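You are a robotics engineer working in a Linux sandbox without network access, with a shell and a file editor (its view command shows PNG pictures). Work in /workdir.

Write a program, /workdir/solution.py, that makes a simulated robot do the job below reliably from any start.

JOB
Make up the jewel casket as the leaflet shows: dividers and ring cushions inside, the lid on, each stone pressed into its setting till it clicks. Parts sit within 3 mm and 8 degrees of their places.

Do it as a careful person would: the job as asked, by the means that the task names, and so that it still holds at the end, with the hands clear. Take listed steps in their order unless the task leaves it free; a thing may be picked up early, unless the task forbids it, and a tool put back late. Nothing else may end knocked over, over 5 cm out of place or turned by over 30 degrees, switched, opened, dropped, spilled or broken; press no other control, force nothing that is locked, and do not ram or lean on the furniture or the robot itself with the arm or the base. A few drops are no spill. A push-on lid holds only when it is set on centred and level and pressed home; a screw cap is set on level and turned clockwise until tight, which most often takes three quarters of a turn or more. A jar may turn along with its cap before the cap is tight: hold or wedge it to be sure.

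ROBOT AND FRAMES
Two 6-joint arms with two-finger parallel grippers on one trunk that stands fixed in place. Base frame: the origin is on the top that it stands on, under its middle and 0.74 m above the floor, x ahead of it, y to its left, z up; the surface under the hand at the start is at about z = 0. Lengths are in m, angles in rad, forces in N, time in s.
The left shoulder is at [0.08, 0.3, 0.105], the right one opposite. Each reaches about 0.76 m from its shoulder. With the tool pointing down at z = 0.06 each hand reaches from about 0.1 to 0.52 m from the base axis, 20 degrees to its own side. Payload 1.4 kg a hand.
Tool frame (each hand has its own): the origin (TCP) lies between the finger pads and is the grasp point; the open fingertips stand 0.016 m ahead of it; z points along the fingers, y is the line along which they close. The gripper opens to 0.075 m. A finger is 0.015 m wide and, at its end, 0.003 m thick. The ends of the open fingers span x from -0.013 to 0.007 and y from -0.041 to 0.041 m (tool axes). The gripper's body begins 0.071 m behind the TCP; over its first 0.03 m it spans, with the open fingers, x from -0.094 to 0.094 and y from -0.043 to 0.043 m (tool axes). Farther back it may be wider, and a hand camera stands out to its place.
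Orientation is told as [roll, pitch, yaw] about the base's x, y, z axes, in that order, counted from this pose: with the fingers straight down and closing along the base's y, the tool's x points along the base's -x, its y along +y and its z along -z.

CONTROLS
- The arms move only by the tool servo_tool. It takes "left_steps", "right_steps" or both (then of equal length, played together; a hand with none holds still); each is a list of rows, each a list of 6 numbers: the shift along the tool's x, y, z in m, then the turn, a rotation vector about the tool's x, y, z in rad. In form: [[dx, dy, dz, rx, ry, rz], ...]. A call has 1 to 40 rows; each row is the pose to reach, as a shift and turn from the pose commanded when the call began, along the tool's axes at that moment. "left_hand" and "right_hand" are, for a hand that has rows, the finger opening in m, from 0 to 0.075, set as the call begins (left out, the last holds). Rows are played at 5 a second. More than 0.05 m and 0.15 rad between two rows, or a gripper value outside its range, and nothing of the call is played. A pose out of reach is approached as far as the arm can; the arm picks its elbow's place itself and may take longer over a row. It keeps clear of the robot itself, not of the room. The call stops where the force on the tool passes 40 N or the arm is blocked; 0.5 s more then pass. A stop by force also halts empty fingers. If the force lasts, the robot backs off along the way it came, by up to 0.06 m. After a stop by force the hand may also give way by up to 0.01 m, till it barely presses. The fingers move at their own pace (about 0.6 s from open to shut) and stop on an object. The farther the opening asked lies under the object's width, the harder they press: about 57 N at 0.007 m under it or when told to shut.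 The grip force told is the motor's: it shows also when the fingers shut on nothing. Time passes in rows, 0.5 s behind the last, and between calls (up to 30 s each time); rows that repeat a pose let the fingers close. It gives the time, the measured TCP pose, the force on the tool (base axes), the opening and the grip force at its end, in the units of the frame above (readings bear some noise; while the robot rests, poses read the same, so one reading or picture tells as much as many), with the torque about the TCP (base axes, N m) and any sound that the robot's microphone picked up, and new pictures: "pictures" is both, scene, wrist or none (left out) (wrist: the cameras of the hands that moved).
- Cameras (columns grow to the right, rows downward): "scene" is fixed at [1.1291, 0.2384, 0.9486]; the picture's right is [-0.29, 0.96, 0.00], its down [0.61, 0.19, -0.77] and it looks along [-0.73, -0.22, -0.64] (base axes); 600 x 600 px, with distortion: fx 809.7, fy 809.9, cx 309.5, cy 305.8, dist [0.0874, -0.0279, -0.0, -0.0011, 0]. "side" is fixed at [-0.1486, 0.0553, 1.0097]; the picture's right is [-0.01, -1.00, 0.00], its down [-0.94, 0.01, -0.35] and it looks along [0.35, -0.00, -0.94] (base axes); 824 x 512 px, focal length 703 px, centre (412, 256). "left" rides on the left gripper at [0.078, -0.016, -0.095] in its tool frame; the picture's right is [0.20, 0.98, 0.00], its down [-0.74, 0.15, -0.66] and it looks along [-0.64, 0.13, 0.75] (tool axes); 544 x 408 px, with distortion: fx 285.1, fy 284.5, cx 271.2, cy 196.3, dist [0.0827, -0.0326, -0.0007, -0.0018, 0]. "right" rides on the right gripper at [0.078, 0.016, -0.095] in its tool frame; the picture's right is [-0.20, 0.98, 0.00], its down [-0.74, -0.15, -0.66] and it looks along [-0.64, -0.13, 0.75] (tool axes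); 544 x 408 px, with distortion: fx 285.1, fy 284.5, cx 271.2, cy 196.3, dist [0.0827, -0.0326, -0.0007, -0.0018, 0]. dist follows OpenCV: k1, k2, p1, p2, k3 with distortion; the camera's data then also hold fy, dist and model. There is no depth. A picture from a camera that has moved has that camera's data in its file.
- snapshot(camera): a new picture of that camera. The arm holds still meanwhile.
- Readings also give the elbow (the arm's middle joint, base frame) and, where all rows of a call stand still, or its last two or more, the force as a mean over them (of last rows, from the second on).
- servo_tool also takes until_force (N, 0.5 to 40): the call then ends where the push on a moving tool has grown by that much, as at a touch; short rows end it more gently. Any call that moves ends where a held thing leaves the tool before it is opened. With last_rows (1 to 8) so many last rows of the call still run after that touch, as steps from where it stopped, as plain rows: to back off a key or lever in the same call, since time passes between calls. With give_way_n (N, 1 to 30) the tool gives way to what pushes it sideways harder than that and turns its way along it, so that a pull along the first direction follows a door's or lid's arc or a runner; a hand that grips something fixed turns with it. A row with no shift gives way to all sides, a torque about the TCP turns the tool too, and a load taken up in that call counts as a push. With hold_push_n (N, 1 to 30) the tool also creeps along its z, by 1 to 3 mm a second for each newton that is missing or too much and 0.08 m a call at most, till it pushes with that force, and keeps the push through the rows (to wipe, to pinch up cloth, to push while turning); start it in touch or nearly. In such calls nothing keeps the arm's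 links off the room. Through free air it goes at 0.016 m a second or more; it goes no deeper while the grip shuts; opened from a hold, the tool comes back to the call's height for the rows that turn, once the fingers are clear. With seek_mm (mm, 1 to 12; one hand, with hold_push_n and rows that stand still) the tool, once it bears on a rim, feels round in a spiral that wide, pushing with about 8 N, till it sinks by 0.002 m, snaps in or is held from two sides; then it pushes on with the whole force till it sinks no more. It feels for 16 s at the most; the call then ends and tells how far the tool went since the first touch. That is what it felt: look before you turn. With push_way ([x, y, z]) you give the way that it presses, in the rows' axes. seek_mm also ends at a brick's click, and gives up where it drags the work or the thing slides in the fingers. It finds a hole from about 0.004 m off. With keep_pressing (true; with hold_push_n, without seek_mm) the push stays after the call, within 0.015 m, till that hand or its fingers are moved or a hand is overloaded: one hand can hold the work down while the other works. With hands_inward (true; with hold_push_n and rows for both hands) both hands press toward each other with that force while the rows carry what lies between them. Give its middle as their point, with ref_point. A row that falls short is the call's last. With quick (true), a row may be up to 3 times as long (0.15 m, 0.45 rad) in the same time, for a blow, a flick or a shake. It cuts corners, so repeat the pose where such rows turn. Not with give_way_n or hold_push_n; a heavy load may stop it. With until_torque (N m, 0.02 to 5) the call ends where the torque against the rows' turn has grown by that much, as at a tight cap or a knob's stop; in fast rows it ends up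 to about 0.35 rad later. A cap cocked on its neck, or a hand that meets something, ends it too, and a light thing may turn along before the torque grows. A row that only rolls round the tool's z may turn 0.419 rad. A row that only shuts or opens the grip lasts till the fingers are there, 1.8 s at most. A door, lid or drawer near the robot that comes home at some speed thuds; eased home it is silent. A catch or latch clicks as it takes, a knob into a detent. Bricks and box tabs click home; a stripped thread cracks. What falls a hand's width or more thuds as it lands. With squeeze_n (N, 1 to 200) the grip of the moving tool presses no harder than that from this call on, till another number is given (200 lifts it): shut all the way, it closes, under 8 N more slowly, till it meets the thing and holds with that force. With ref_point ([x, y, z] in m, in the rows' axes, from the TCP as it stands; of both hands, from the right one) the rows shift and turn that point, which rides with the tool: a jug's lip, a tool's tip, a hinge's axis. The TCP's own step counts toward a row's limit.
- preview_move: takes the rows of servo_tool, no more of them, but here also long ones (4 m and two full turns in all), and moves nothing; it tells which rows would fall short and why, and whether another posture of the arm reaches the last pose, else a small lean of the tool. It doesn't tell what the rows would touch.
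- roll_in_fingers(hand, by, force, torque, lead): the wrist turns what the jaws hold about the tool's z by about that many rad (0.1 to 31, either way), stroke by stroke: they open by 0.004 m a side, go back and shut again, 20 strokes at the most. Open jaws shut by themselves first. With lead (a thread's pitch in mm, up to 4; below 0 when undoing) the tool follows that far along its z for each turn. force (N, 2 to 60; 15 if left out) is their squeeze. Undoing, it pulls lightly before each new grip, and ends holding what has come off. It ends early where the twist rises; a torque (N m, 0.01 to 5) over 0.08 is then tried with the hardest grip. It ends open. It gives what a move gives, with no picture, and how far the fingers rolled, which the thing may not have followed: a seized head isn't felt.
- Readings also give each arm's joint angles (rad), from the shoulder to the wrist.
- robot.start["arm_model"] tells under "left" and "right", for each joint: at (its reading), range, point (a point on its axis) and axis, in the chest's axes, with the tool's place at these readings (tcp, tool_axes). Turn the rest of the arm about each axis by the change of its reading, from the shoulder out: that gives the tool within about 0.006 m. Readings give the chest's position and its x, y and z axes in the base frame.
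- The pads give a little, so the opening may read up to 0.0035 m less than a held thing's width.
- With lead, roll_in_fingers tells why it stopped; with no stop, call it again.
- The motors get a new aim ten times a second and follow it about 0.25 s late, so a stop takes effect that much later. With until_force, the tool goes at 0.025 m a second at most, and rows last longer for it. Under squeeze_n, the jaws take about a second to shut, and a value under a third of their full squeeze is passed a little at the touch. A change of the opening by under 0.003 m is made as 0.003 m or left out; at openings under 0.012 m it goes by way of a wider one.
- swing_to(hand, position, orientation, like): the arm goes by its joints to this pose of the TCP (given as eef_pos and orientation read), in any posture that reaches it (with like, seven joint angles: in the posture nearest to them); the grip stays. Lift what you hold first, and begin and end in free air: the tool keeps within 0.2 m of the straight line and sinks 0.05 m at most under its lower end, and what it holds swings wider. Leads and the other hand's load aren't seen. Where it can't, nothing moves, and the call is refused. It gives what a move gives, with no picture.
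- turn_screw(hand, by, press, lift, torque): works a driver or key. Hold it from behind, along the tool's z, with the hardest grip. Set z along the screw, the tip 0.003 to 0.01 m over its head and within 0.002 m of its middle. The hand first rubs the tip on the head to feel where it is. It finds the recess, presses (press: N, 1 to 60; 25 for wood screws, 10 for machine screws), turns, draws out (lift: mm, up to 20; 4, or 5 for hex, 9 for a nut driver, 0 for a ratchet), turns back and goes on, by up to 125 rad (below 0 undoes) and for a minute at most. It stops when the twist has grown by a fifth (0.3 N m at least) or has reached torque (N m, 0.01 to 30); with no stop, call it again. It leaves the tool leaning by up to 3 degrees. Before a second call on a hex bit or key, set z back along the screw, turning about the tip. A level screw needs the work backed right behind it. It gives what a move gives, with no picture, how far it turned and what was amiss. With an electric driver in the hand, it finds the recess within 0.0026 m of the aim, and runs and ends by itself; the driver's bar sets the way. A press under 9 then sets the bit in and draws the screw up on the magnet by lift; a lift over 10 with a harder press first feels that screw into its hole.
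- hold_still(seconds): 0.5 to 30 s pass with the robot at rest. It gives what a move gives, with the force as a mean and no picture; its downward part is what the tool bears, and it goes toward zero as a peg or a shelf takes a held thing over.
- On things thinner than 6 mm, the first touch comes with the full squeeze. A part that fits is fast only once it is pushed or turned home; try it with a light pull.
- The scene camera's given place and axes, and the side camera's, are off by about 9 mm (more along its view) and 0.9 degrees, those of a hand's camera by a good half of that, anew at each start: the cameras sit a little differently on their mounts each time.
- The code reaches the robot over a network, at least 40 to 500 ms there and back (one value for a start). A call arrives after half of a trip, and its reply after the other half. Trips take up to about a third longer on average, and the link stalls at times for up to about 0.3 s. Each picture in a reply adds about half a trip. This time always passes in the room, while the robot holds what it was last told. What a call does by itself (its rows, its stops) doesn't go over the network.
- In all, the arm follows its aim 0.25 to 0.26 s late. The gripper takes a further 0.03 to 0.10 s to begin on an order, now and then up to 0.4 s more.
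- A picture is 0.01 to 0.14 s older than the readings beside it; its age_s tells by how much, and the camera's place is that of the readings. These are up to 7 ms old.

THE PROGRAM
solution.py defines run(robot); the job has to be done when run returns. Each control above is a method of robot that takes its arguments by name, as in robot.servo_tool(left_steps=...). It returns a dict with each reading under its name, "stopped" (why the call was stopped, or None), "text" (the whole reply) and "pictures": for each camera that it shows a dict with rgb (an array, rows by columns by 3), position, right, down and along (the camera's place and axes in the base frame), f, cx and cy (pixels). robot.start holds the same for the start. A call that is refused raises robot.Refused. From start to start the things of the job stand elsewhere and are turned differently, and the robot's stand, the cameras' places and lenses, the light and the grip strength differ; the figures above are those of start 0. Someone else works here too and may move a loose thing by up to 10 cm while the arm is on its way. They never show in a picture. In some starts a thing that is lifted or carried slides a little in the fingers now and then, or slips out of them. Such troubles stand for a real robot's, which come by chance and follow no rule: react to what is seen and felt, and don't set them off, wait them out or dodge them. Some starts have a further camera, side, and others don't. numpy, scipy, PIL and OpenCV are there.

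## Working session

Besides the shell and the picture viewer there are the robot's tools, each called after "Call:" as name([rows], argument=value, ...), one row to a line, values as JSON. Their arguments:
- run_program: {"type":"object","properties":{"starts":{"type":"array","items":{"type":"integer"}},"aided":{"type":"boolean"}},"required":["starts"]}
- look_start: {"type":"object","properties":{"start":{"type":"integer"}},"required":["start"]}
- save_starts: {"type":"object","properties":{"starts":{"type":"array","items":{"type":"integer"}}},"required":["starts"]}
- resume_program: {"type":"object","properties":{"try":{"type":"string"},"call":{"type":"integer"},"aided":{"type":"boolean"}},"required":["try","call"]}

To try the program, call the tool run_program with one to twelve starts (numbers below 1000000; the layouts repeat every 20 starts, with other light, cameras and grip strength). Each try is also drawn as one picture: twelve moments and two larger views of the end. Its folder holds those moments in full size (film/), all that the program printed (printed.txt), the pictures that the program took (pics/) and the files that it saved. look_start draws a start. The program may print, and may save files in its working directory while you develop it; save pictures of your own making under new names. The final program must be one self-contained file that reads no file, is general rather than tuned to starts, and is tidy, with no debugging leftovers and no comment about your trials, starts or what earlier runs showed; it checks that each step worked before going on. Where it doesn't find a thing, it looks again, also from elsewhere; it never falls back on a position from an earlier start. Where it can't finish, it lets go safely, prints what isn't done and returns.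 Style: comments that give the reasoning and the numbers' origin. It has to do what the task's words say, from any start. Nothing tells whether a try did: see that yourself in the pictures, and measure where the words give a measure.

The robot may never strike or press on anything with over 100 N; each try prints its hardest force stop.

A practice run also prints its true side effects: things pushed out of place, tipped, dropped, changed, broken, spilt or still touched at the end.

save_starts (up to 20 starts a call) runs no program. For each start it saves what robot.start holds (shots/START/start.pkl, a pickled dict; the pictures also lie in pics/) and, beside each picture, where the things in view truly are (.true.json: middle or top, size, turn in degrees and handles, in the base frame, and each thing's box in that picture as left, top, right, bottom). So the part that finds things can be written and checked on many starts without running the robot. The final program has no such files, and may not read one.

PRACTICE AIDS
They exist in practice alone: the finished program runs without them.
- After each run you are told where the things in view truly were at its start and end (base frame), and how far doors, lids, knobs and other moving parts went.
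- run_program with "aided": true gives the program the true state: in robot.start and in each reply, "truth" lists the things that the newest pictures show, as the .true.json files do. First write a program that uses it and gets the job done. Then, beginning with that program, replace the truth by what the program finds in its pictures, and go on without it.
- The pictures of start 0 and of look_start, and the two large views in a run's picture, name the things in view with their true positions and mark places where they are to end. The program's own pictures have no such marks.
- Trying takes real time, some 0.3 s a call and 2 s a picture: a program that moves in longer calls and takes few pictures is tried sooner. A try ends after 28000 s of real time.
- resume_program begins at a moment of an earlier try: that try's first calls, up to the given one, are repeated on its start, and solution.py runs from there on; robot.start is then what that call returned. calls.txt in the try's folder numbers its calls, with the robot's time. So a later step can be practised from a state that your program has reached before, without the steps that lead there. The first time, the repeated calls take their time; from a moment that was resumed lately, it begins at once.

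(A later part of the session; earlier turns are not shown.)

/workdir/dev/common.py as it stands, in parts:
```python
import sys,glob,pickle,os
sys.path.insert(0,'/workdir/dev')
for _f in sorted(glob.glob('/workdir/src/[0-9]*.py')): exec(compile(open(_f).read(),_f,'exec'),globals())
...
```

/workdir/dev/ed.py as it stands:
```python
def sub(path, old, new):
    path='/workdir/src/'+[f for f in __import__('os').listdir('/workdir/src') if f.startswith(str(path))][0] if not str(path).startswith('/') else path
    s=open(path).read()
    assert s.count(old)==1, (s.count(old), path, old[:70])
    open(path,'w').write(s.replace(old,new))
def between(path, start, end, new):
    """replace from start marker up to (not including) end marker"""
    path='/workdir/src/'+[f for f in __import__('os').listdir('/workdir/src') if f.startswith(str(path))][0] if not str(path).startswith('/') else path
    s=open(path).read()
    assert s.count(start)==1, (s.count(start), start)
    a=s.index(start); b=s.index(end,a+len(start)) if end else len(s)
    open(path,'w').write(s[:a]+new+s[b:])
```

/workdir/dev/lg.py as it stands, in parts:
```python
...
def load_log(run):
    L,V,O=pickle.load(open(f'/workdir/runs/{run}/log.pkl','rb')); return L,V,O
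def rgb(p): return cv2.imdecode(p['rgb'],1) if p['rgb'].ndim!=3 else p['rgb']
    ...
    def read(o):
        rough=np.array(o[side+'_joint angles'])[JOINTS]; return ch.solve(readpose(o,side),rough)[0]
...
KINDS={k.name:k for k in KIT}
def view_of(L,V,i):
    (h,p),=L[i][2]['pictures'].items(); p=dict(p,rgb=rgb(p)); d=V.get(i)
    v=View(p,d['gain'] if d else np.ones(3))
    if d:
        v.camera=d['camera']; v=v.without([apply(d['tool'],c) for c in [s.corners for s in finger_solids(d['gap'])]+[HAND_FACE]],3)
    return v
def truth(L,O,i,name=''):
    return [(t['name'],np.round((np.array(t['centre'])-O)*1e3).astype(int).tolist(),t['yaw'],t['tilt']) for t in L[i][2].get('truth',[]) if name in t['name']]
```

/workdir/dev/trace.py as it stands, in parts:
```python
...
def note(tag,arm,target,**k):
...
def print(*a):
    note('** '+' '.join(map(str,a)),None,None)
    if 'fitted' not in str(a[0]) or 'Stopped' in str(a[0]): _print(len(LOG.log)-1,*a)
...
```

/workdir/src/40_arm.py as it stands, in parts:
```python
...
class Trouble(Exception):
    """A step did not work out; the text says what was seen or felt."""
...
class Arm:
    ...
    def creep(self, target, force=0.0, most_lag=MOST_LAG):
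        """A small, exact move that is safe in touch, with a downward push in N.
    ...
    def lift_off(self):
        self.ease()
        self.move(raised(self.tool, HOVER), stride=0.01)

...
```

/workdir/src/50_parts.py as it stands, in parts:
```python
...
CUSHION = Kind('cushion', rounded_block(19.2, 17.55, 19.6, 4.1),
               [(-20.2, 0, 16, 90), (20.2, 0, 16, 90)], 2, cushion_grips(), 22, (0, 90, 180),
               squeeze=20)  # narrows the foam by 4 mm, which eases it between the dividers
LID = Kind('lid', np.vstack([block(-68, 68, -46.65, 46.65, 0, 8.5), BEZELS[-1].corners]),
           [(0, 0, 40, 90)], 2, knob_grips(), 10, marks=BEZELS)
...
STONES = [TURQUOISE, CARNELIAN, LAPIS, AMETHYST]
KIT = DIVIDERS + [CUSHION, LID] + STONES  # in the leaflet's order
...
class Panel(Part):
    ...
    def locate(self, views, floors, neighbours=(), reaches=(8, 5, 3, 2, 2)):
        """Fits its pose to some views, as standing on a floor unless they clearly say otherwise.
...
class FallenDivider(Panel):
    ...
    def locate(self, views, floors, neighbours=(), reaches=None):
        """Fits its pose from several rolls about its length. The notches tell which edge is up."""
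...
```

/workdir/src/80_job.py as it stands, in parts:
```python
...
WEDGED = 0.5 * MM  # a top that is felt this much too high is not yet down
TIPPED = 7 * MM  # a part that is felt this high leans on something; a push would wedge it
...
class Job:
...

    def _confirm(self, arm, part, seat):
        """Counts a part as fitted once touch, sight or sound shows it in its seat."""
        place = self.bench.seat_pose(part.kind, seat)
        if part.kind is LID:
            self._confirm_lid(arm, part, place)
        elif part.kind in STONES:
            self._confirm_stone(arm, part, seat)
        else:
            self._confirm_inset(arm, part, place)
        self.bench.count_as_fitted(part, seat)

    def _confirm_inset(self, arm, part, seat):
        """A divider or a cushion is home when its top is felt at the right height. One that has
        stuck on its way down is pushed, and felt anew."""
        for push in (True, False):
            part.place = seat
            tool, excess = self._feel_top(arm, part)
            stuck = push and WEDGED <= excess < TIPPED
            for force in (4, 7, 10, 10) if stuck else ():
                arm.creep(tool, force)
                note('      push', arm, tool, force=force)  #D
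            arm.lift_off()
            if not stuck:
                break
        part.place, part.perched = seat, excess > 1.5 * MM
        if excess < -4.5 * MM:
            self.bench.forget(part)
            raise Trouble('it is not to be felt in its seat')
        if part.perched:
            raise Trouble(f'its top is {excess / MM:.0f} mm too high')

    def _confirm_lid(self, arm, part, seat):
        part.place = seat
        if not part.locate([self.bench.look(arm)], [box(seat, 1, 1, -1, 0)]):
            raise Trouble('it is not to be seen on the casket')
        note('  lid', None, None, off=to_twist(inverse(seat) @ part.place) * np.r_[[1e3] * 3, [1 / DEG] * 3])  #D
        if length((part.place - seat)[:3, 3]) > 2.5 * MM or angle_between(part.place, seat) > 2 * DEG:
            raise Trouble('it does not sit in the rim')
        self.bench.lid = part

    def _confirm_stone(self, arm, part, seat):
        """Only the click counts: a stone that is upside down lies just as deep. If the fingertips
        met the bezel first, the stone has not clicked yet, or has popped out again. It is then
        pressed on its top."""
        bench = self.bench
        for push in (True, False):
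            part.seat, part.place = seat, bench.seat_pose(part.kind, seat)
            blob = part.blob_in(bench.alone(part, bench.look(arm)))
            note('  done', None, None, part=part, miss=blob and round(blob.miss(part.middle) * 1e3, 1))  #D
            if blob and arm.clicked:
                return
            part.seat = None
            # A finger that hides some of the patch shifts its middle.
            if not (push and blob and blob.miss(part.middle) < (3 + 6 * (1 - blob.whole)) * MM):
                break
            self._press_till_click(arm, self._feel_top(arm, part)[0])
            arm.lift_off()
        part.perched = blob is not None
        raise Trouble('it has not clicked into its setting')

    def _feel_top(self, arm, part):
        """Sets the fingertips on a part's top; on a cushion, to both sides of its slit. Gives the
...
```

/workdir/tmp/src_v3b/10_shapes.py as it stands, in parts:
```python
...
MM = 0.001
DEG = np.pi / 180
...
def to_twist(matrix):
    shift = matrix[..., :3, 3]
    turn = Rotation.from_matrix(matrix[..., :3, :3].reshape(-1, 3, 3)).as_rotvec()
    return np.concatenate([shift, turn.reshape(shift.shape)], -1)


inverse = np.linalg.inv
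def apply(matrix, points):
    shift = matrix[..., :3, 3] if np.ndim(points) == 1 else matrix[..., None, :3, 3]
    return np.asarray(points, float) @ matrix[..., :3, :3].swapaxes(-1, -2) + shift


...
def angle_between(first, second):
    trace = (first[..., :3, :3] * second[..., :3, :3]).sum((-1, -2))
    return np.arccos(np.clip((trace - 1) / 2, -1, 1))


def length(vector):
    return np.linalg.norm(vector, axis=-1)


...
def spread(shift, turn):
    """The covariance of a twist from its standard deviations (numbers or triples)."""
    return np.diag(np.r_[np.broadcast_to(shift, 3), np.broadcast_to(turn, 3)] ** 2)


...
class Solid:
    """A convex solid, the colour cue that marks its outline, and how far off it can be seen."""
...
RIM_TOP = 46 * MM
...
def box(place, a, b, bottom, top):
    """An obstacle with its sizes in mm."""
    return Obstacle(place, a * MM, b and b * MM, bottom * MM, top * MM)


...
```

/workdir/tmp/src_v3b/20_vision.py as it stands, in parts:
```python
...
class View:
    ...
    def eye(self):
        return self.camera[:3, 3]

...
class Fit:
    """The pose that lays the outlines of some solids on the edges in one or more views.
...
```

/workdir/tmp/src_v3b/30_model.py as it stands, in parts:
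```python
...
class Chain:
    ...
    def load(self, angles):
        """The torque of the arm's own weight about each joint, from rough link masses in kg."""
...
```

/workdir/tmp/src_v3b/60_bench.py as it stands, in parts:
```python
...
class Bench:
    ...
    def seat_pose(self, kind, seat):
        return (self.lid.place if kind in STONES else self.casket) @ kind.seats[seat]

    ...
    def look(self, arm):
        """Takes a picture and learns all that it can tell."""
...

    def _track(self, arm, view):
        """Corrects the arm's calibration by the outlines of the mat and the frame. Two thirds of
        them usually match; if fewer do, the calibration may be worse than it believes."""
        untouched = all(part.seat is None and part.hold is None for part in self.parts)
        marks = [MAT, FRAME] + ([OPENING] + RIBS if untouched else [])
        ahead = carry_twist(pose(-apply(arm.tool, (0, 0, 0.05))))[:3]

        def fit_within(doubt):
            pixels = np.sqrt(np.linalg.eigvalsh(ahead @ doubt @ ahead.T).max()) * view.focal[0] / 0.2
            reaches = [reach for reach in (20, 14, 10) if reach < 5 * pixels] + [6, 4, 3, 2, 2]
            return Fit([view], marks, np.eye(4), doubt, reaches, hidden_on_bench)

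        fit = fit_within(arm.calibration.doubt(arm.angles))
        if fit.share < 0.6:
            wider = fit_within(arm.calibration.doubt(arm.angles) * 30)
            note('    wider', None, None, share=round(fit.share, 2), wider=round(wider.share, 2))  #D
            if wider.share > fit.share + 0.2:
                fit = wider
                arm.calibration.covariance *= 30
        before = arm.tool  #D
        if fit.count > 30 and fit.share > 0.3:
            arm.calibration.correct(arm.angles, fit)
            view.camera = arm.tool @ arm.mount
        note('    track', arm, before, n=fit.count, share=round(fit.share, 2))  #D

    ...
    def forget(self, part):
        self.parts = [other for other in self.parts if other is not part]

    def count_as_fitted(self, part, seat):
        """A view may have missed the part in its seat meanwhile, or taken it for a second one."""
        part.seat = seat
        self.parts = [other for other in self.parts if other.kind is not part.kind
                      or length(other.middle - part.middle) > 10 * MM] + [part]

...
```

View /workdir/tmp/m.png

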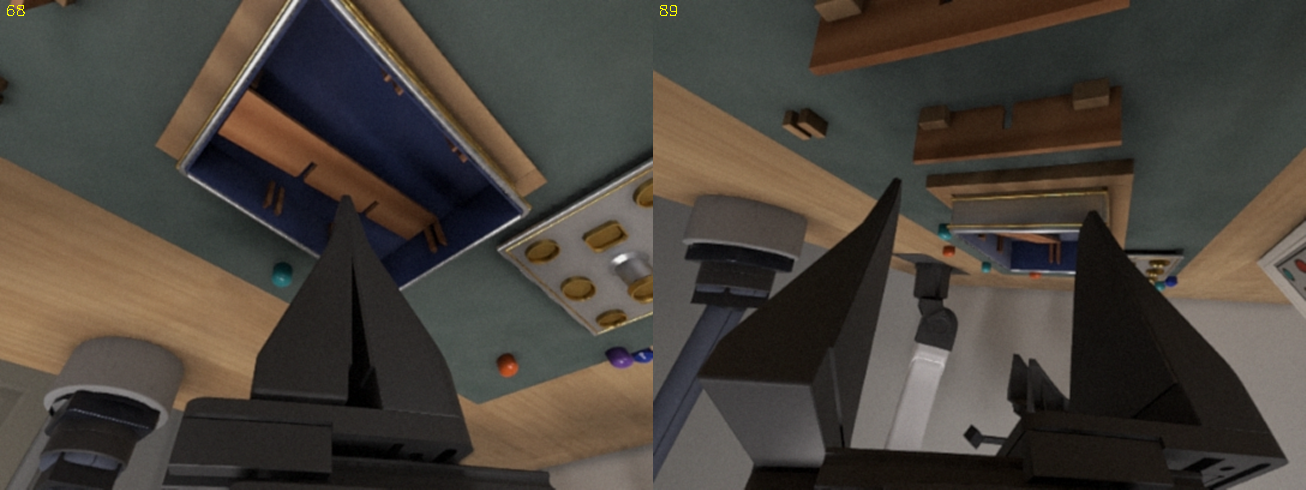

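```bash
cd /workdir; cat dev/lg.py; cat dev/trace.py; cat dev/slid.py; sed -n '/^class Fit/,/^def /p' src/20_vision.py
```

```text
from common import *
def load_log(run):
    L,V,O=pickle.load(open(f'/workdir/runs/{run}/log.pkl','rb')); return L,V,O
def rgb(p): return cv2.imdecode(p['rgb'],1) if p['rgb'].ndim!=3 else p['rgb']
def history(L,side):
    """per call: index, commanded joint angles, read joint angles"""
    st=L[0][2]; ch=Chain(st['arm_model'][side],np.array(st['chest position']))
    def read(o):
        rough=np.array(o[side+'_joint angles'])[JOINTS]; return ch.solve(readpose(o,side),rough)[0]
    q=read(st); C=ch.forward(q)[0]; out=[(0,q,q)]; qc=q
    for i,(n,k,o,_) in enumerate(L):
        if side+'_steps' not in k: continue
        C=C@from_twist(np.array(k[side+'_steps'][-1])); q=read(o)
        if o['stopped']: C=ch.forward(q)[0]
        qc=ch.solve(C,q)[0]; out.append((i,qc,q))
    return ch,out
KINDS={k.name:k for k in KIT}
def view_of(L,V,i):
    (h,p),=L[i][2]['pictures'].items(); p=dict(p,rgb=rgb(p)); d=V.get(i)
    v=View(p,d['gain'] if d else np.ones(3))
    if d:
        v.camera=d['camera']; v=v.without([apply(d['tool'],c) for c in [s.corners for s in finger_solids(d['gap'])]+[HAND_FACE]],3)
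    return v
def truth(L,O,i,name=''):
    return [(t['name'],np.round((np.array(t['centre'])-O)*1e3).astype(int).tolist(),t['yaw'],t['tilt']) for t in L[i][2].get('truth',[]) if name in t['name']]


import pickle, traceback, time
np.set_printoptions(suppress=True,linewidth=250,precision=1,floatmode='fixed')
class Logged:
    def __init__(s,r): s.r=r; s.start=r.start; s.Refused=r.Refused; s.log=[('start',{},r.start,'')]; s.tag=''; s.truth=r.start.get('truth'); s.origin=None
    def __getattr__(s,n):
        def f(**k):
            o=getattr(s.r,n)(**k); s.log.append((n,k,o,s.tag))
            if o.get('pictures') and 'truth' in o: s.truth=o['truth']
            if o.get('stopped') or o.get('heard'): note('!!',None,None,stopped=o.get('stopped'),heard=o.get('heard'))
            return o
        return f
def note(tag,arm,target,**k):
    s='%4d %s'%(len(LOG.log)-1,tag)
    if arm is not None:
        t=arm.tool; s+=' %s d%s r%s'%(arm.side[0],(t[:3,3]-target[:3,3])*1e3,to_twist(t@inverse(target))[3:]/DEG)
        if tag.startswith('      '): s+=' F%s'%np.array(arm.reply[arm.side+'_ft_force'])
        else: s+=' at%s'%np.round(t[:3,3]*1e3).astype(int)
    p=k.pop('part',None)
    if p is not None:
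        s+=' est%s y%.0f t%.0f'%(p.middle*1e3,yaw_of(p.place)/DEG,tilt_of(p.place)/DEG)
        T=[t for t in LOG.truth or [] if p.kind.name in t['name']]
        if T and LOG.origin is not None:
            t=min(T,key=lambda t:length(t['centre']-LOG.origin-p.middle)); s+=' true%s y%.0f t%.0f'%(np.round((t['centre']-LOG.origin)*1e3).astype(int),t['yaw'],t['tilt'])
    TRACE.write(s+''.join(' %s=%s'%i for i in k.items())+'\n'); TRACE.flush()
_print=print
def print(*a):
    note('** '+' '.join(map(str,a)),None,None)
    if 'fitted' not in str(a[0]) or 'Stopped' in str(a[0]): _print(len(LOG.log)-1,*a)
_look=Bench.look
def _logged_look(s,arm):
    v=_look(s,arm); VIEWS[len(LOG.log)-1]=dict(side=arm.side,camera=v.camera,tool=arm.tool,gap=arm.gap,gain=arm.gain,parts=[(p.kind.name,p.place,p.hold,p.seat) for p in s.parts],casket=s.casket); return v
Bench.look=_logged_look
_run=run
def run(robot):
    global LOG,TRACE,VIEWS
    LOG=Logged(robot); t=time.process_time(); TRACE=open('trace.txt','w'); VIEWS={}
    L=[u for u in robot.start.get('truth') or [] if 'long' in u['name']]
    if L: LOG.origin=np.array(L[0]['centre'])+[.085,-.2,-.023]
    try: experiment(LOG)
    except Exception: _print(" | ".join(l.strip() for l in traceback.format_exc().splitlines() if l.startswith("  File") or not l.startswith(" "))[-330:])
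    _print('calls',len(LOG.log),'pics',sum(len(l[2].get('pictures') or ()) for l in LOG.log),'cpu %.0f'%(time.process_time()-t))
    import cv2
    for l in LOG.log:
        for h,p in (l[2].get('pictures') or {}).items(): p.pop('rgb',None) if h in('scene','side') else p.update(rgb=cv2.imencode('.png',p['rgb'])[1])
    pickle.dump((LOG.log,VIEWS,LOG.origin),open('log.pkl','wb'))
import sys,glob,re,numpy as np,collections
np.set_printoptions(suppress=True,linewidth=200,precision=1,floatmode='fixed')
D=collections.defaultdict(list)
for pat in sys.argv[1:]:
  for f in sorted(glob.glob(f'/workdir/runs/{pat}*/trace.txt')):
    for l in open(f):
        if l[5:].startswith('take'): kind=l.split('kind=')[1].split(' at')[0]
        if l[5:].startswith('  hold'):
            g=lambda k:np.array([float(x) for x in re.search(k+r'\[(.*?)\]',l).group(1).split()])
            if 'slid=None' in l: D[kind+' None'].append(f.split('/')[3][1:]+':'+l.split()[0]); continue
            e=g('est')-g('true') if 'true[' in l else np.full(3,np.nan)
            D[kind].append((f.split('/')[3][1:3]+'/'+f.split('/')[3][9:]+':'+l.split()[0],g('slid='),e))
for k,v in D.items():
    if 'None' in k: print(k,len(v),v[:6]); continue
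    S=np.array([x[1] for x in v]); print(k,len(v),'med',np.median(S,0),'p90',np.percentile(np.abs(S),90,axis=0))
    out=[x for x in v if np.abs(x[1][:3]).max()>2.5 or np.linalg.norm(x[2][:2])>2.5]
    for x in out[:int(__import__('os').environ.get('N',5))]: print('     ',x[0],x[1],'est-true',x[2])
class Fit:
    """The pose that lays the outlines of some solids on the edges in one or more views.

    The guess counts as a measurement with the given covariance. The search narrows from round
    to round (reaches, in pixels). With slack, each view may be off by about that distance.
    Results: place, with its covariance; count, the number of points within a pixel of their edge;
    share, their part of all points looked for; quality, the same weighted by how near they are.
    """

    EDGE_NOISE = 0.8  # pixels; thrice the scatter, since neighbouring points err alike

    def __init__(self, views, solids, guess, covariance, reaches, hidden=None, slack=0.0):
        size = 6 + 3 * len(views)
        prior = np.eye(size) / max(slack, 1e-6) ** 2
        prior[:6, :6] = np.linalg.inv(covariance)
        self.place, shifts = guess, np.zeros((len(views), 3))
        for reach in reaches:
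            matches = [match_outline(view, solids, pose(shift) @ self.place, reach, hidden)
                       for view, shift in zip(views, shifts)]
            for _ in range(3):
                normal, gradient, errors = np.zeros((size, size)), np.zeros(size), []
                for k, (view, match) in enumerate(zip(views, matches)):
                    error, slope = self._linearise(view, pose(shifts[k]) @ self.place, *match[:3])
                    rows = np.zeros((len(error), size))
                    rows[:, :6] = slope
                    rows[:, 6 + 3 * k:9 + 3 * k] = slope[:, :3] @ self.place[:3, :3].T
                    weight = 1 / (1 + (error / (reach / 3)) ** 2) ** 2 / self.EDGE_NOISE ** 2
                    normal += rows.T @ (rows * weight[:, None])
                    gradient += rows.T @ (weight * error)
                    errors.append(error)
                state = np.r_[to_twist(inverse(guess) @ self.place), shifts.ravel()]
                step = -np.linalg.solve(normal + prior, gradient + prior @ state)
                self.place = self.place @ from_twist(step[:6])
                shifts = shifts + step[6:].reshape(-1, 3)
        errors = np.abs(np.concatenate(errors))
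        self.shifts = shifts
        self.covariance = np.linalg.inv(normal + prior)[:6, :6]
        sought = max(sum(match[3] for match in matches), 1)
        self.count = int((errors < 1).sum())
        self.share = self.count / sought
        self.quality = np.exp(-(errors / 0.7) ** 2).sum() / sought

    @staticmethod
    def _linearise(view, place, points, pixels, normals):
        """Each point's distance from its edge, and how that changes with a twist of the place."""
        world = apply(place, points)
        at = view.project(world)
        pull = np.stack([((view.project(world + 1e-5 * axis) - at) * normals).sum(1) / 1e-5
                         for axis in place[:3, :3].T], 1)
        return ((at - pixels) * normals).sum(1), np.c_[pull, np.cross(points, pull)]


def hidden_on_bench(points, eye, solid):
```

```bash
cd /workdir; cat dev/common.py; sed -n '/^def hidden_on_bench/,/^def /p;/^def match_outline/,/^class /p' src/20_vision.py
cat > tmp/s1.py <<'E'
import sys; sys.path.insert(0,'/workdir/dev')
from lg import *
import glob,re,os
np.set_printoptions(suppress=True,linewidth=200,precision=1,floatmode='fixed')
out=[]
for f in sorted(glob.glob('/workdir/runs/0[45-6]*/trace.txt')):
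    run=f.split('/')[3]
    if int(run[:3])<53 or not os.path.exists(f.replace('trace.txt','log.pkl')): continue
    ev=[];kind=None
    for l in open(f):
        if l[5:].startswith('take'): kind=l.split('kind=')[1].split(' at')[0]
        if l[5:].startswith('put'): seat=int(l.split('seat=')[1])
        if l[5:].startswith('  touch') and 'divider' in kind: ev.append((int(l.split()[0]),kind,seat,float(l.split('excess=')[1])))
    if not ev: continue
    L,V,O=load_log(run)
    for n,kind,seat,ex in ev:
        i=max(k for k in V if k<=n); v=view_of(L,V,i); K=KINDS[kind]
        place=V[i]['casket']@K.seats[seat]
        out.append((run,i,kind,seat,ex,v,place,[t for t in truth(L,O,i,kind)]))
    del L,V
    print(run,len(ev),flush=True)
pickle.dump([(r,i,k,s,e,dict(rgb=v.rgb.astype(np.float16)),p,t) for r,i,k,s,e,v,p,t in out][:0],open('/workdir/tmp/s1.pkl','wb'))
for run,i,kind,seat,ex,v,place,t in out:
    K=KINDS[kind]
    fit=Fit([v],K.marks,place,spread(1.5*MM,2*DEG),(5,3,2,2),hidden_on_bench)
    off=length(apply(fit.place,K.corners)-apply(place,K.corners)).max()*1e3
    tt=min(t,key=lambda x:length(np.array(x[1])-apply(place,K.middle)*1e3),default=None)
    print(run[1:3],run[9:],i,kind[0],seat,'ex',ex,'n',fit.count,'sh %.2f q %.2f off %.1f'%(fit.share,fit.quality,off),tt and (tt[1],tt[3]))
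E
timeout 550 python3 tmp/s1.py | grep -v '^0.._start' 
```

```text
import sys,glob,pickle,os
sys.path.insert(0,'/workdir/dev')
for _f in sorted(glob.glob('/workdir/src/[0-9]*.py')): exec(compile(open(_f).read(),_f,'exec'),globals())
from mont import mont
VERBOSE=0
def note(tag,arm,target,**k):
    if VERBOSE: print(tag,k)
np.set_printoptions(suppress=True,linewidth=200,precision=3)
def mount0(h):
    s=1 if h=='right' else -1
    z=np.array([-.6435,-s*.1335,.7537]);x=np.array([-s*.2028,.9792,0]);M=pose([.0778,s*.0162,-.095]);M[:3,:3]=Rotation.from_matrix(np.c_[x,np.cross(z,x),z]).as_matrix();return M
def readpose(o,h): r=o[h+'_orientation']; return tool_pose(o[h+'_eef_pos'],r[2],r[1],r[0])
def overlay(view,items,s=1.5,crop=None,gamma=.8,text=''):
    x0,y0,x1,y1=crop or (0,0,544,300)
    im=cv2.resize((255*(np.clip(view.rgb[y0:y1,x0:x1,::-1],0,255)/255.)**gamma).astype('uint8'),None,fx=s,fy=s,interpolation=cv2.INTER_CUBIC)
    for solids,place in items:
        for so in solids:
            p,_=outline(apply(place,so.corners),view.eye,3/285/s*1.5)
            for u in view.project(p):
                u=(u-[x0,y0]+.5)*s-.5
                if 0<=u[0]<im.shape[1]-1 and 0<=u[1]<im.shape[0]-1: im[int(round(u[1])),int(round(u[0]))]=(0,255,255)
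    cv2.putText(im,str(text),(3,13),0,.45,(0,255,255),1)
    return im
def scatter(x,y,c=None,size=(420,380),title=''):
    x,y=np.asarray(x,float),np.asarray(y,float); im=np.full((size[1],size[0],3),255,np.uint8)
    n=lambda v:(v-v.min())/(np.ptp(v)+1e-12); col=cv2.applyColorMap((n(np.asarray(c,float))*255).astype(np.uint8)[None],cv2.COLORMAP_JET)[0] if c is not None else np.zeros((len(x),3))
    for a,b,k in zip(n(x),n(y),col): cv2.circle(im,(int(40+a*(size[0]-50)),int(size[1]-25-b*(size[1]-45))),2,tuple(int(u) for u in k),-1)
    for t,p in ((title,(60,12)),('%.3g'%x.min(),(35,size[1]-8)),('%.3g'%x.max(),(size[0]-45,size[1]-8)),('%.3g'%y.min(),(0,size[1]-25)),('%.3g'%y.max(),(0,25))): cv2.putText(im,t,p,0,.4,(0,0,0),1)
    return im
def match_outline(view, solids, place, reach, hidden=None):
    """Matches the outlines of solids at a place. Gives the model's points, the pixels and normals
    of the edges found for them, and how many points were looked for."""
    eye = apply(inverse(place), view.eye)
    found, sought = [], 0
    for solid in solids:
        if solid.fine and reach > 4:
            continue
        size = np.ptp(solid.corners, axis=0).max()
        points, ways = outline(solid.corners, eye, (2.5 if size < 0.05 else 5) / view.focal[0])
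        pixels = view.project(apply(place, points))
        keep = view.shows(pixels) & (np.linalg.norm(points - eye, axis=1) < solid.sight)
        if hidden is not None and keep.any():
            keep &= ~hidden(points, eye, solid)
        if not keep.any():
            continue
        points, ways, pixels = points[keep], ways[keep], pixels[keep]
        normals = unit(view.project(apply(place, points + ways * 1e-4)) - pixels)[:, ::-1] * (1, -1)
        inward = view.project(apply(place, points + (solid.corners.mean(0) - points) * 1e-3))
        normals *= -np.sign(((inward - pixels) * normals).sum(1, keepdims=True))
        offset, good = find_edges(view, solid.cue, pixels, normals, reach)
        good &= view.shows(pixels + normals * offset[:, None])
        found.append((points[good], (pixels + normals * offset[:, None])[good], normals[good]))
        sought += len(points)
    if not found:
        return np.zeros((0, 3)), np.zeros((0, 2)), np.zeros((0, 2)), 0
    return (*(np.concatenate(column) for column in zip(*found)), sought)


class Fit:
def hidden_on_bench(points, eye, solid):
    """The casket hides what lies behind it; its ribs show only through its opening."""
    if solid.cue == 'rib':
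        share = (RIM_TOP - points[:, 2:]) / (eye[2] - points[:, 2:])
        return (np.abs(points + (eye - points) * share)[:, :2] > (41 * MM, 63 * MM)).any(1)
    if solid.corners[:, 2].max() > RIM_TOP - 1.5 * MM:
        return np.zeros(len(points), bool)
    return CASKET_BOX.hides(points, eye)


def hidden_on_fingers(points, eye, solid):
53 260 114 l 0 ex -0.7 n 12 sh 0.71 q 0.67 off 1.7 ([0, 0, 27], 0)
53 260 210 s 0 ex -1.0 n 0 sh 0.00 q 0.00 off 0.0 ([-1, -22, 27], 0)
53 260 283 s 1 ex -0.7 n 0 sh 0.00 q 0.00 off 0.0 ([-1, 22, 27], 0)
53 262 125 l 0 ex -1.0 n 15 sh 0.75 q 0.64 off 1.0 ([0, 0, 27], 0)
53 262 211 s 1 ex -0.8 n 0 sh 0.00 q 0.00 off 0.0 ([-1, 22, 27], 0)
53 262 291 s 0 ex -0.7 n 0 sh 0.00 q 0.00 off 0.0 ([-1, -22, 27], 0)
53 263 103 l 0 ex -1.8 n 18 sh 0.90 q 0.86 off 1.3 ([0, -1, 27], 0)
53 263 189 s 0 ex -1.3 n 0 sh 0.00 q 0.00 off 0.0 ([0, -22, 27], 0)
53 263 283 s 1 ex -1.3 n 0 sh 0.00 q 0.00 off 0.0 ([0, 22, 27], 0)
53 264 108 l 0 ex -1.0 n 18 sh 0.90 q 0.79 off 2.0 ([0, 0, 27], 0)
53 264 192 s 1 ex -0.9 n 0 sh 0.00 q 0.00 off 0.0 ([-1, 22, 27], 0)
53 267 108 l 0 ex -0.8 n 18 sh 0.90 q 0.86 off 0.5 ([0, -1, 27], 0)
53 267 189 s 0 ex -0.3 n 0 sh 0.00 q 0.00 off 0.0 ([-1, -22, 27], 0)
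53 267 269 s 1 ex 0.4 n 0 sh 0.00 q 0.00 off 0.0 ([0, 22, 27], 0)
53 268 102 l 0 ex -1.8 n 14 sh 0.78 q 0.69 off 1.5 ([0, 0, 27], 0)
53 268 177 s 1 ex -1.5 n 0 sh 0.00 q 0.00 off 0.0 ([-1, 22, 27], 0)
53 268 257 s 0 ex -1.9 n 0 sh 0.00 q 0.00 off 0.0 ([-1, -22, 27], 0)
54 260 106 l 0 ex -0.5 n 19 sh 0.95 q 0.92 off 1.7 ([0, 0, 27], 0)
54 260 190 s 1 ex -0.4 n 0 sh 0.00 q 0.00 off 0.0 ([-1, 22, 27], 0)
54 260 345 s 0 ex -0.6 n 0 sh 0.00 q 0.00 off 0.0 ([-1, -22, 27], 0)
54 262 113 l 0 ex -1.2 n 14 sh 0.70 q 0.63 off 1.5 ([0, 0, 27], 0)
54 262 198 s 1 ex -0.6 n 0 sh 0.00 q 0.00 off 0.0 ([-1, 23, 27], 0)
54 262 276 s 0 ex -0.7 n 0 sh 0.00 q 0.00 off 0.0 ([0, -22, 27], 0)
54 267 109 l 0 ex -0.5 n 19 sh 0.95 q 0.87 off 0.7 ([0, -1, 27], 0)
54 267 196 s 0 ex 0.5 n 0 sh 0.00 q 0.00 off 0.0 ([0, -22, 27], 0)
54 267 214 s 0 ex 0.2 n 0 sh 0.00 q 0.00 off 0.0 ([0, -22, 27], 0)
54 267 295 s 1 ex 0.4 n 0 sh 0.00 q 0.00 off 0.0 ([-1, 22, 27], 0)
54 268 106 l 0 ex -1.9 n 20 sh 1.00 q 0.95 off 1.5 ([0, 0, 27], 0)
54 268 188 s 1 ex -1.4 n 0 sh 0.00 q 0.00 off 0.0 ([-1, 22, 27], 0)
54 268 268 s 0 ex -1.6 n 0 sh 0.00 q 0.00 off 0.0 ([-1, -22, 27], 0)
54 269 127 l 0 ex -1.4 n 19 sh 0.95 q 0.89 off 1.0 ([0, -1, 27], 0)
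54 269 218 s 1 ex -1.4 n 0 sh 0.00 q 0.00 off 0.0 ([-1, 22, 27], 0)
54 269 300 s 0 ex -1.1 n 0 sh 0.00 q 0.00 off 0.0 ([-1, -22, 27], 0)
55 260 106 l 0 ex -0.6 n 18 sh 0.90 q 0.85 off 1.6 ([0, 0, 27], 0)
55 260 193 s 1 ex -0.6 n 0 sh 0.00 q 0.00 off 0.0 ([0, 22, 27], 0)
55 260 275 s 0 ex -0.8 n 0 sh 0.00 q 0.00 off 0.0 ([0, -22, 27], 0)
55 267 109 l 0 ex -0.5 n 18 sh 0.90 q 0.84 off 0.7 ([0, -1, 27], 0)
55 267 188 s 0 ex 0.1 n 0 sh 0.00 q 0.00 off 0.0 ([0, -22, 27], 0)
55 267 261 s 1 ex 0.5 n 0 sh 0.00 q 0.00 off 0.0 ([-1, 22, 27], 0)
55 268 122 l 0 ex -2.1 n 12 sh 0.67 q 0.63 off 1.3 ([0, 0, 27], 0)
55 268 201 s 1 ex -1.9 n 0 sh 0.00 q 0.00 off 0.0 ([-1, 22, 27], 0)
55 268 267 s 0 ex -1.5 n 0 sh 0.00 q 0.00 off 0.0 ([-1, -21, 27], 0)
55 270 105 l 0 ex -1.7 n 18 sh 0.90 q 0.88 off 0.9 ([0, -1, 27], 0)
55 270 204 s 0 ex -0.9 n 0 sh 0.00 q 0.00 off 0.0 ([0, -22, 27], 0)
55 270 317 s 1 ex -1.3 n 0 sh 0.00 q 0.00 off 0.0 ([0, 22, 27], 0)
55 271 113 l 0 ex -1.7 n 18 sh 0.95 q 0.91 off 0.2 ([0, 0, 27], 0)
55 271 191 s 0 ex -1.0 n 0 sh 0.00 q 0.00 off 0.0 ([-1, -22, 27], 0)
55 271 271 s 1 ex -0.6 n 0 sh 0.00 q 0.00 off 0.0 ([-1, 22, 27], 0)
56 272 231 l 0 ex -1.5 n 18 sh 0.90 q 0.87 off 2.1 ([0, 1, 27], 0)
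56 272 433 s 1 ex -1.1 n 0 sh 0.00 q 0.00 off 0.0 ([0, 23, 27], 0)
57 272 170 l 0 ex -1.6 n 11 sh 0.69 q 0.55 off 2.0 ([0, 1, 27], 0)
57 272 308 s 0 ex -0.4 n 0 sh 0.00 q 0.00 off 0.0 ([0, -22, 27], 0)
57 272 355 s 1 ex 4.1 n 0 sh 0.00 q 0.00 off 0.0 ([0, 19, 46], 40)
57 272 479 s 1 ex -1.4 n 0 sh 0.00 q 0.00 off 0.0 ([-1, 22, 27], 0)
57 273 152 l 0 ex -1.3 n 17 sh 0.89 q 0.88 off 0.9 ([0, 1, 27], 0)
57 273 262 s 0 ex -0.9 n 0 sh 0.00 q 0.00 off 0.0 ([-1, -22, 27], 0)
57 273 305 s 1 ex -1.0 n 0 sh 0.00 q 0.00 off 0.0 ([0, 22, 44], 5)
57 287 68 l 0 ex -4.6 n 9 sh 0.45 q 0.43 off 0.2 ([3, 0, 18], 90)
57 287 387 l 0 ex -3.5 n 18 sh 0.90 q 0.85 off 0.9 ([0, 1, 27], 0)
57 287 530 s 0 ex 0.5 n 0 sh 0.00 q 0.00 off 0.0 ([0, -22, 27], 0)
57 287 571 s 1 ex 9.9 n 0 sh 0.00 q 0.00 off 0.0 ([-7, 22, 43], 24)
57 287 667 s 1 ex 0.7 n 0 sh 0.00 q 0.00 off 0.0 ([0, 22, 27], 0)
57 287 686 s 1 ex 0.8 n 0 sh 0.00 q 0.00 off 0.0 ([0, 22, 27], 0)
57 287 705 s 1 ex 0.8 n 0 sh 0.00 q 0.00 off 0.0 ([0, 22, 27], 0)
57 287 723 s 1 ex 0.6 n 0 sh 0.00 q 0.00 off 0.0 ([1, 23, 27], 0)
58 274 162 l 0 ex -1.6 n 20 sh 0.91 q 0.89 off 0.8 ([0, -1, 27], 0)
58 274 267 s 1 ex -0.7 n 0 sh 0.00 q 0.00 off 0.0 ([0, 22, 27], 0)
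58 274 378 s 0 ex -1.7 n 0 sh 0.00 q 0.00 off 0.0 ([-1, -22, 27], 0)
58 275 148 l 0 ex -0.4 n 19 sh 0.90 q 0.90 off 0.9 ([0, 0, 27], 0)
58 275 273 s 0 ex -0.5 n 0 sh 0.00 q 0.00 off 0.0 ([-1, -22, 27], 0)
58 275 435 s 1 ex -0.5 n 0 sh 0.00 q 0.00 off 0.0 ([-1, 22, 27], 0)
58 276 196 l 0 ex -1.3 n 12 sh 0.63 q 0.55 off 1.5 ([0, 1, 27], 0)
58 276 379 s 0 ex -0.9 n 0 sh 0.00 q 0.00 off 0.0 ([0, -21, 27], 0)
58 277 70 l 0 ex -4.5 n 10 sh 0.59 q 0.53 off 2.9 ([-27, 0, 18], 90)
58 278 158 l 0 ex -0.8 n 13 sh 0.72 q 0.67 off 1.4 ([0, 0, 27], 0)
58 278 284 s 0 ex 0.2 n 0 sh 0.00 q 0.00 off 0.0 ([0, -22, 27], 0)
58 278 430 s 1 ex 0.4 n 0 sh 0.00 q 0.00 off 0.0 ([-1, 22, 27], 0)
58 291 70 l 0 ex -6.3 n 10 sh 0.50 q 0.38 off 1.9 ([-19, 0, 27], 174)
58 291 212 l 0 ex -1.8 n 19 sh 0.90 q 0.87 off 0.8 ([0, 0, 27], 0)
58 291 324 s 1 ex -0.3 n 0 sh 0.00 q 0.00 off 0.0 ([0, 22, 27], 0)
58 291 434 s 0 ex -0.2 n 0 sh 0.00 q 0.00 off 0.0 ([0, -22, 27], 0)
59 280 118 l 0 ex -1.2 n 19 sh 0.90 q 0.86 off 0.8 ([0, 0, 27], 0)
59 280 204 s 1 ex -0.9 n 0 sh 0.00 q 0.00 off 0.0 ([0, 22, 27], 0)
59 280 281 s 0 ex -1.1 n 0 sh 0.00 q 0.00 off 0.0 ([-1, -22, 27], 0)
59 281 108 l 0 ex -0.5 n 18 sh 0.90 q 0.86 off 1.5 ([0, 0, 27], 0)
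59 281 183 s 0 ex -0.1 n 0 sh 0.00 q 0.00 off 0.0 ([-1, -22, 27], 0)
59 281 266 s 1 ex -0.1 n 0 sh 0.00 q 0.00 off 0.0 ([-1, 22, 27], 0)
59 282 107 l 0 ex -1.5 n 17 sh 0.89 q 0.87 off 0.5 ([0, 1, 27], 0)
59 282 206 s 1 ex -1.7 n 0 sh 0.00 q 0.00 off 0.0 ([0, 22, 27], 0)
59 282 285 s 0 ex -1.1 n 0 sh 0.00 q 0.00 off 0.0 ([-1, -22, 27], 0)
59 283 109 l 0 ex -2.0 n 9 sh 0.53 q 0.52 off 0.7 ([0, 0, 27], 0)
59 283 188 s 1 ex -1.1 n 0 sh 0.00 q 0.00 off 0.0 ([-1, 22, 27], 0)
59 283 275 s 0 ex -1.3 n 0 sh 0.00 q 0.00 off 0.0 ([0, -22, 27], 0)
59 284 107 l 0 ex -1.7 n 19 sh 0.90 q 0.88 off 0.5 ([0, 1, 27], 0)
59 284 189 s 1 ex -1.7 n 0 sh 0.00 q 0.00 off 0.0 ([0, 22, 27], 0)
59 284 267 s 0 ex -1.4 n 0 sh 0.00 q 0.00 off 0.0 ([0, -22, 27], 0)
59 285 125 l 0 ex -1.1 n 17 sh 0.89 q 0.88 off 0.4 ([0, -1, 27], 0)
59 285 205 s 0 ex -1.0 n 0 sh 0.00 q 0.00 off 0.0 ([0, -22, 27], 0)
59 285 284 s 1 ex -0.8 n 0 sh 0.00 q 0.00 off 0.0 ([-1, 22, 27], 0)
59 286 106 l 0 ex -2.0 n 19 sh 0.90 q 0.89 off 1.3 ([0, 0, 27], 0)
59 286 189 s 1 ex -1.8 n 0 sh 0.00 q 0.00 off 0.0 ([0, 22, 27], 0)
59 286 268 s 0 ex -2.0 n 0 sh 0.00 q 0.00 off 0.0 ([0, -22, 27], 0)
59 288 101 l 0 ex -1.7 n 19 sh 0.95 q 0.93 off 1.9 ([0, 1, 27], 0)
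59 288 178 s 1 ex -1.8 n 0 sh 0.00 q 0.00 off 0.0 ([-1, 22, 27], 0)
59 288 258 s 0 ex -1.7 n 0 sh 0.00 q 0.00 off 0.0 ([-1, -21, 27], 0)
59 289 112 l 0 ex -0.4 n 19 sh 0.90 q 0.83 off 1.3 ([0, 1, 27], 0)
59 289 188 s 1 ex -0.0 n 0 sh 0.00 q 0.00 off 0.0 ([0, 22, 27], 0)
59 289 273 s 0 ex -0.4 n 0 sh 0.00 q 0.00 off 0.0 ([-1, -22, 27], 0)
59 290 110 l 0 ex -1.2 n 18 sh 0.90 q 0.83 off 1.7 ([0, 0, 27], 0)
59 290 232 s 1 ex -0.6 n 0 sh 0.00 q 0.00 off 0.0 ([-1, 22, 27], 0)
59 290 314 s 0 ex -0.9 n 0 sh 0.00 q 0.00 off 0.0 ([-1, -22, 27], 0)
60 276 215 l 0 ex -1.5 n 17 sh 0.85 q 0.80 off 0.8 ([0, 0, 27], 0)
60 276 372 s 1 ex -0.6 n 0 sh 0.00 q 0.00 off 0.0 ([0, 22, 27], 0)
60 276 522 s 0 ex -0.9 n 0 sh 0.00 q 0.00 off 0.0 ([0, -22, 27], 0)
60 277 68 l 0 ex -3.3 n 9 sh 0.45 q 0.41 off 2.8 ([-6, 1, 31], 90)
```

```bash
cd /workdir; python3 - <<'E'
s=open('tmp/s1.py').read()
s=s.replace("out.append((run,i,kind,seat,ex,v,place,","out.append((run,i,kind,seat,ex,v,V[i]['casket'],")
s=s[:s.index('pickle.dump')]+'''
pickle.dump(out,open('/workdir/tmp/s1.pkl','wb'))
'''
open('tmp/s1.py','w').write(s)
E
sed -n '/^class View/,/^def /p' src/20_vision.py | head -30; timeout 550 python3 tmp/s1.py | tail -1; ls -la tmp/s1.pkl
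cat > tmp/s2.py <<'E'
import sys; sys.path.insert(0,'/workdir/dev')
from common import *
import common
KINDS={k.name:k for k in KIT}
out=pickle.load(open('/workdir/tmp/s1.pkl','rb'))
def hid(points,eye,solid):
    share = (RIM_TOP - points[:, 2:]) / (eye[2] - points[:, 2:])
    return (np.abs(points + (eye - points) * share)[:, :2] > (41 * MM, 63 * MM)).any(1)
G=[]
for run,i,kind,seat,ex,v,casket,t in out:
    K=KINDS[kind]; C=apply(K.seats[seat],K.corners)
    fit=Fit([v],[Solid(C,'divider')],casket,spread(.7*MM,.3*DEG),(4,3,2,2),hid)
    off=length(apply(fit.place,C)-apply(casket,C)).max()*1e3
    tt=min(t,key=lambda x:length(np.array(x[1])-C.mean(0)*1e3),default=None)
    good=tt[3]<2 and length(np.array(tt[1])-C.mean(0)*1e3)<3
    G.append((good,fit.share,fit.count,off,kind[0]))
    if not good or fit.share<.5: print(run[1:3],run[9:],i,kind[0],seat,'ex',ex,'n',fit.count,'sh %.2f q %.2f off %.1f'%(fit.share,fit.quality,off),tt and (tt[1],tt[3]),good)
for k in 'ls':
    A=np.array([g[1:4] for g in G if g[0] and g[4]==k]); print(k,len(A),np.percentile(A,[0,5,50,95,100],axis=0).T)
E
python3 tmp/s2.py
```

```text
class View:
    """A picture from a hand's camera, with its lens and its pose in the bench frame."""

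    def __init__(self, picture, gain):
        self.rgb = picture['rgb'].astype(np.float32) * gain.astype(np.float32)
        self.focal = np.array([picture['f'], picture.get('fy', picture['f'])])
        self.centre = np.array([picture['cx'], picture['cy']])
        self.dist = np.asarray(picture.get('dist', np.zeros(5)), float)
        self.camera = np.eye(4)
        self.blocked = np.zeros(self.rgb.shape[:2], np.uint8)
        self.blobs = {}  # by colour, filled when first asked for

    @property
    def eye(self):
        return self.camera[:3, 3]

    def project(self, points):
        """Pixels of points, by OpenCV's lens model. Points far outside the view stay outside."""
        local = (np.asarray(points, float) - self.eye) @ self.camera[:3, :3]
        xy = local[..., :2] / np.maximum(local[..., 2:], 1e-3)
        x, y = xy[..., 0], xy[..., 1]
        k1, k2, p1, p2 = self.dist[:4]
        r2 = np.minimum(x * x + y * y, 2.0)
        radial = 1 + k1 * r2 + k2 * r2 * r2
        near = r2 < 2.0
        bent = np.stack([x * radial + near * (2 * p1 * x * y + p2 * (r2 + 2 * x * x)),
                         y * radial + near * (2 * p2 * x * y + p1 * (r2 + 2 * y * y))], -1)
        return np.clip(bent * self.focal + self.centre, -5000, 5000)

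    def rays(self, pixels):
060_start277 1
-rw-r--r-- 1 agent agent 331902490 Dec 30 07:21 tmp/s1.pkl
57 272 355 s 1 ex 4.1 n 2 sh 0.03 q 0.02 off 0.1 ([0, 19, 46], 40) False
57 273 305 s 1 ex -1.0 n 2 sh 0.03 q 0.03 off 0.5 ([0, 22, 44], 5) False
57 287 68 l 0 ex -4.6 n 4 sh 0.04 q 0.02 off 0.2 ([3, 0, 18], 90) False
57 287 571 s 1 ex 9.9 n 7 sh 0.11 q 0.07 off 0.4 ([-7, 22, 43], 24) False
58 277 70 l 0 ex -4.5 n 7 sh 0.07 q 0.06 off 1.4 ([-27, 0, 18], 90) False
58 291 70 l 0 ex -6.3 n 8 sh 0.08 q 0.08 off 0.8 ([-19, 0, 27], 174) False
60 277 68 l 0 ex -3.3 n 6 sh 0.07 q 0.05 off 0.2 ([-6, 1, 31], 90) False
l 36 [[ 0.78   0.797  0.861  0.888  0.897]
 [71.    73.    77.5   85.25  87.   ]
 [ 0.28   0.316  0.529  0.849  0.981]]
s 72 [[ 0.603  0.665  0.754  0.812  0.861]
 [38.    44.    52.    58.    62.   ]
 [ 0.067  0.217  0.546  1.032  1.345]]
```

```bash
cd /workdir; rm tmp/s1.pkl; cat dev/ed.py; cat > tmp/e.py <<'E'
import sys; sys.path.insert(0,'dev')
from ed import *
sub('20','''    """The casket hides what lies behind it; its ribs show only through its opening."""
    if solid.cue == 'rib':''','''    """The casket hides what lies behind it; what is inside shows only through its opening."""
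    if solid.cue in ('rib', 'divider'):''')
sub('60','''    def _track(self, arm, view):''','''    def in_slots(self, view, kind, seat):
        """Whether a view shows a divider in a seat. Most of its outline then matches; of one that
        leans beside the ribs, and is felt at about the same height, hardly any does."""
        solid = Solid(apply(kind.seats[seat], kind.corners), 'divider')
        fit = Fit([view], [solid], self.casket, spread(0.7 * MM, 0.3 * DEG), (4, 3, 2, 2),
                  hidden_on_bench)
        note('  slots', None, None, n=fit.count, share=round(fit.share, 2))  #D
        return fit.share > 0.35

    def _track(self, arm, view):''')
between('80','    def _confirm(self, arm, part, seat):','    def _confirm_stone(','''    def _confirm(self, arm, part, seat):
        """Counts a part as fitted once touch, sight or sound shows it in its seat."""
        if part.kind is LID:
            self._confirm_lid(arm, part, seat)
        elif part.kind in STONES:
            self._confirm_stone(arm, part, seat)
        else:
            self._confirm_inset(arm, part, seat)
        self.bench.count_as_fitted(part, seat)

    def _confirm_inset(self, arm, part, seat):
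        """A cushion is home when its top is felt at the right height; a divider also has to be
        seen in its slots. One that has stuck on its way down is pushed, and felt anew."""
        bench, place = self.bench, self.bench.seat_pose(part.kind, seat)
        for push in (True, False):
            part.place = place
            tool, excess = self._feel_top(arm, part)
            stuck = push and WEDGED <= excess < TIPPED
            for force in (4, 7, 10, 10) if stuck else ():
                arm.creep(tool, force)
                note('      push', arm, tool, force=force)  #D
            arm.lift_off()
            if not stuck:
                break
        there = (excess > -4.5 * MM if part.kind is CUSHION
                 else bench.in_slots(bench.look(arm), part.kind, seat))
        part.place, part.perched = place, excess > 1.5 * MM
        if not there:
            bench.forget(part)
            raise Trouble('it is not to be found in its seat')
        if part.perched:
            raise Trouble(f'its top is {excess / MM:.0f} mm too high')

    def _confirm_lid(self, arm, part, seat):
        part.place = place = self.bench.seat_pose(LID, seat)
        if not part.locate([self.bench.look(arm)], [box(place, 1, 1, -1, 0)]):
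            raise Trouble('it is not to be seen on the casket')
        note('  lid', None, None, off=to_twist(inverse(place) @ part.place) * np.r_[[1e3] * 3, [1 / DEG] * 3])  #D
        if length((part.place - place)[:3, 3]) > 2.5 * MM or angle_between(part.place, place) > 2 * DEG:
            raise Trouble('it does not sit in the rim')
        self.bench.lid = part

''')
E
python3 tmp/e.py; grep -n "_confirm_stone" src/80_job.py; cat dev/x10.py
```

```text
def sub(path, old, new):
    path='/workdir/src/'+[f for f in __import__('os').listdir('/workdir/src') if f.startswith(str(path))][0] if not str(path).startswith('/') else path
    s=open(path).read()
    assert s.count(old)==1, (s.count(old), path, old[:70])
    open(path,'w').write(s.replace(old,new))
def between(path, start, end, new):
    """replace from start marker up to (not including) end marker"""
    path='/workdir/src/'+[f for f in __import__('os').listdir('/workdir/src') if f.startswith(str(path))][0] if not str(path).startswith('/') else path
    s=open(path).read()
    assert s.count(start)==1, (s.count(start), start)
    a=s.index(start); b=s.index(end,a+len(start)) if end else len(s)
    open(path,'w').write(s[:a]+new+s[b:])
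391:            self._confirm_stone(arm, part, seat)
428:    def _confirm_stone(self, arm, part, seat):
# lid and stones only; every stone is first dropped beside the casket's wall
def experiment(robot):
    global KIT
    KIT=[LID]+STONES
    rng=np.random.default_rng(int(abs(robot.start['right_eef_pos'][0])*1e6))
    put_in=Job._put_in; done=set()
    def faulty(s,arm,part,put):
        key=(part.kind.name,len(s.bench.free_seats(part.kind)))
        if part.kind in STONES and key not in done:
            done.add(key); out=rng.uniform(8,13); u=rng.uniform(-1,1); side=rng.choice([-1,1])
            xy=np.array((side*(47+out),u*65) if rng.random()<.5 else (u*45,side*(69+out)))*MM
            tool=put.tool.copy(); tool[:3,3]=np.r_[xy,.082]
            s.bench.go(arm,tool); arm.set_gap(arm.load_gap+.008,squeeze_n=200)
            print('drop',part.kind.name,np.round(xy*1e3)); arm.unload(); raise Slip('dropped (fitted)')
        return put_in(s,arm,part,put)
    Job._put_in=faulty
    _run(robot)
```

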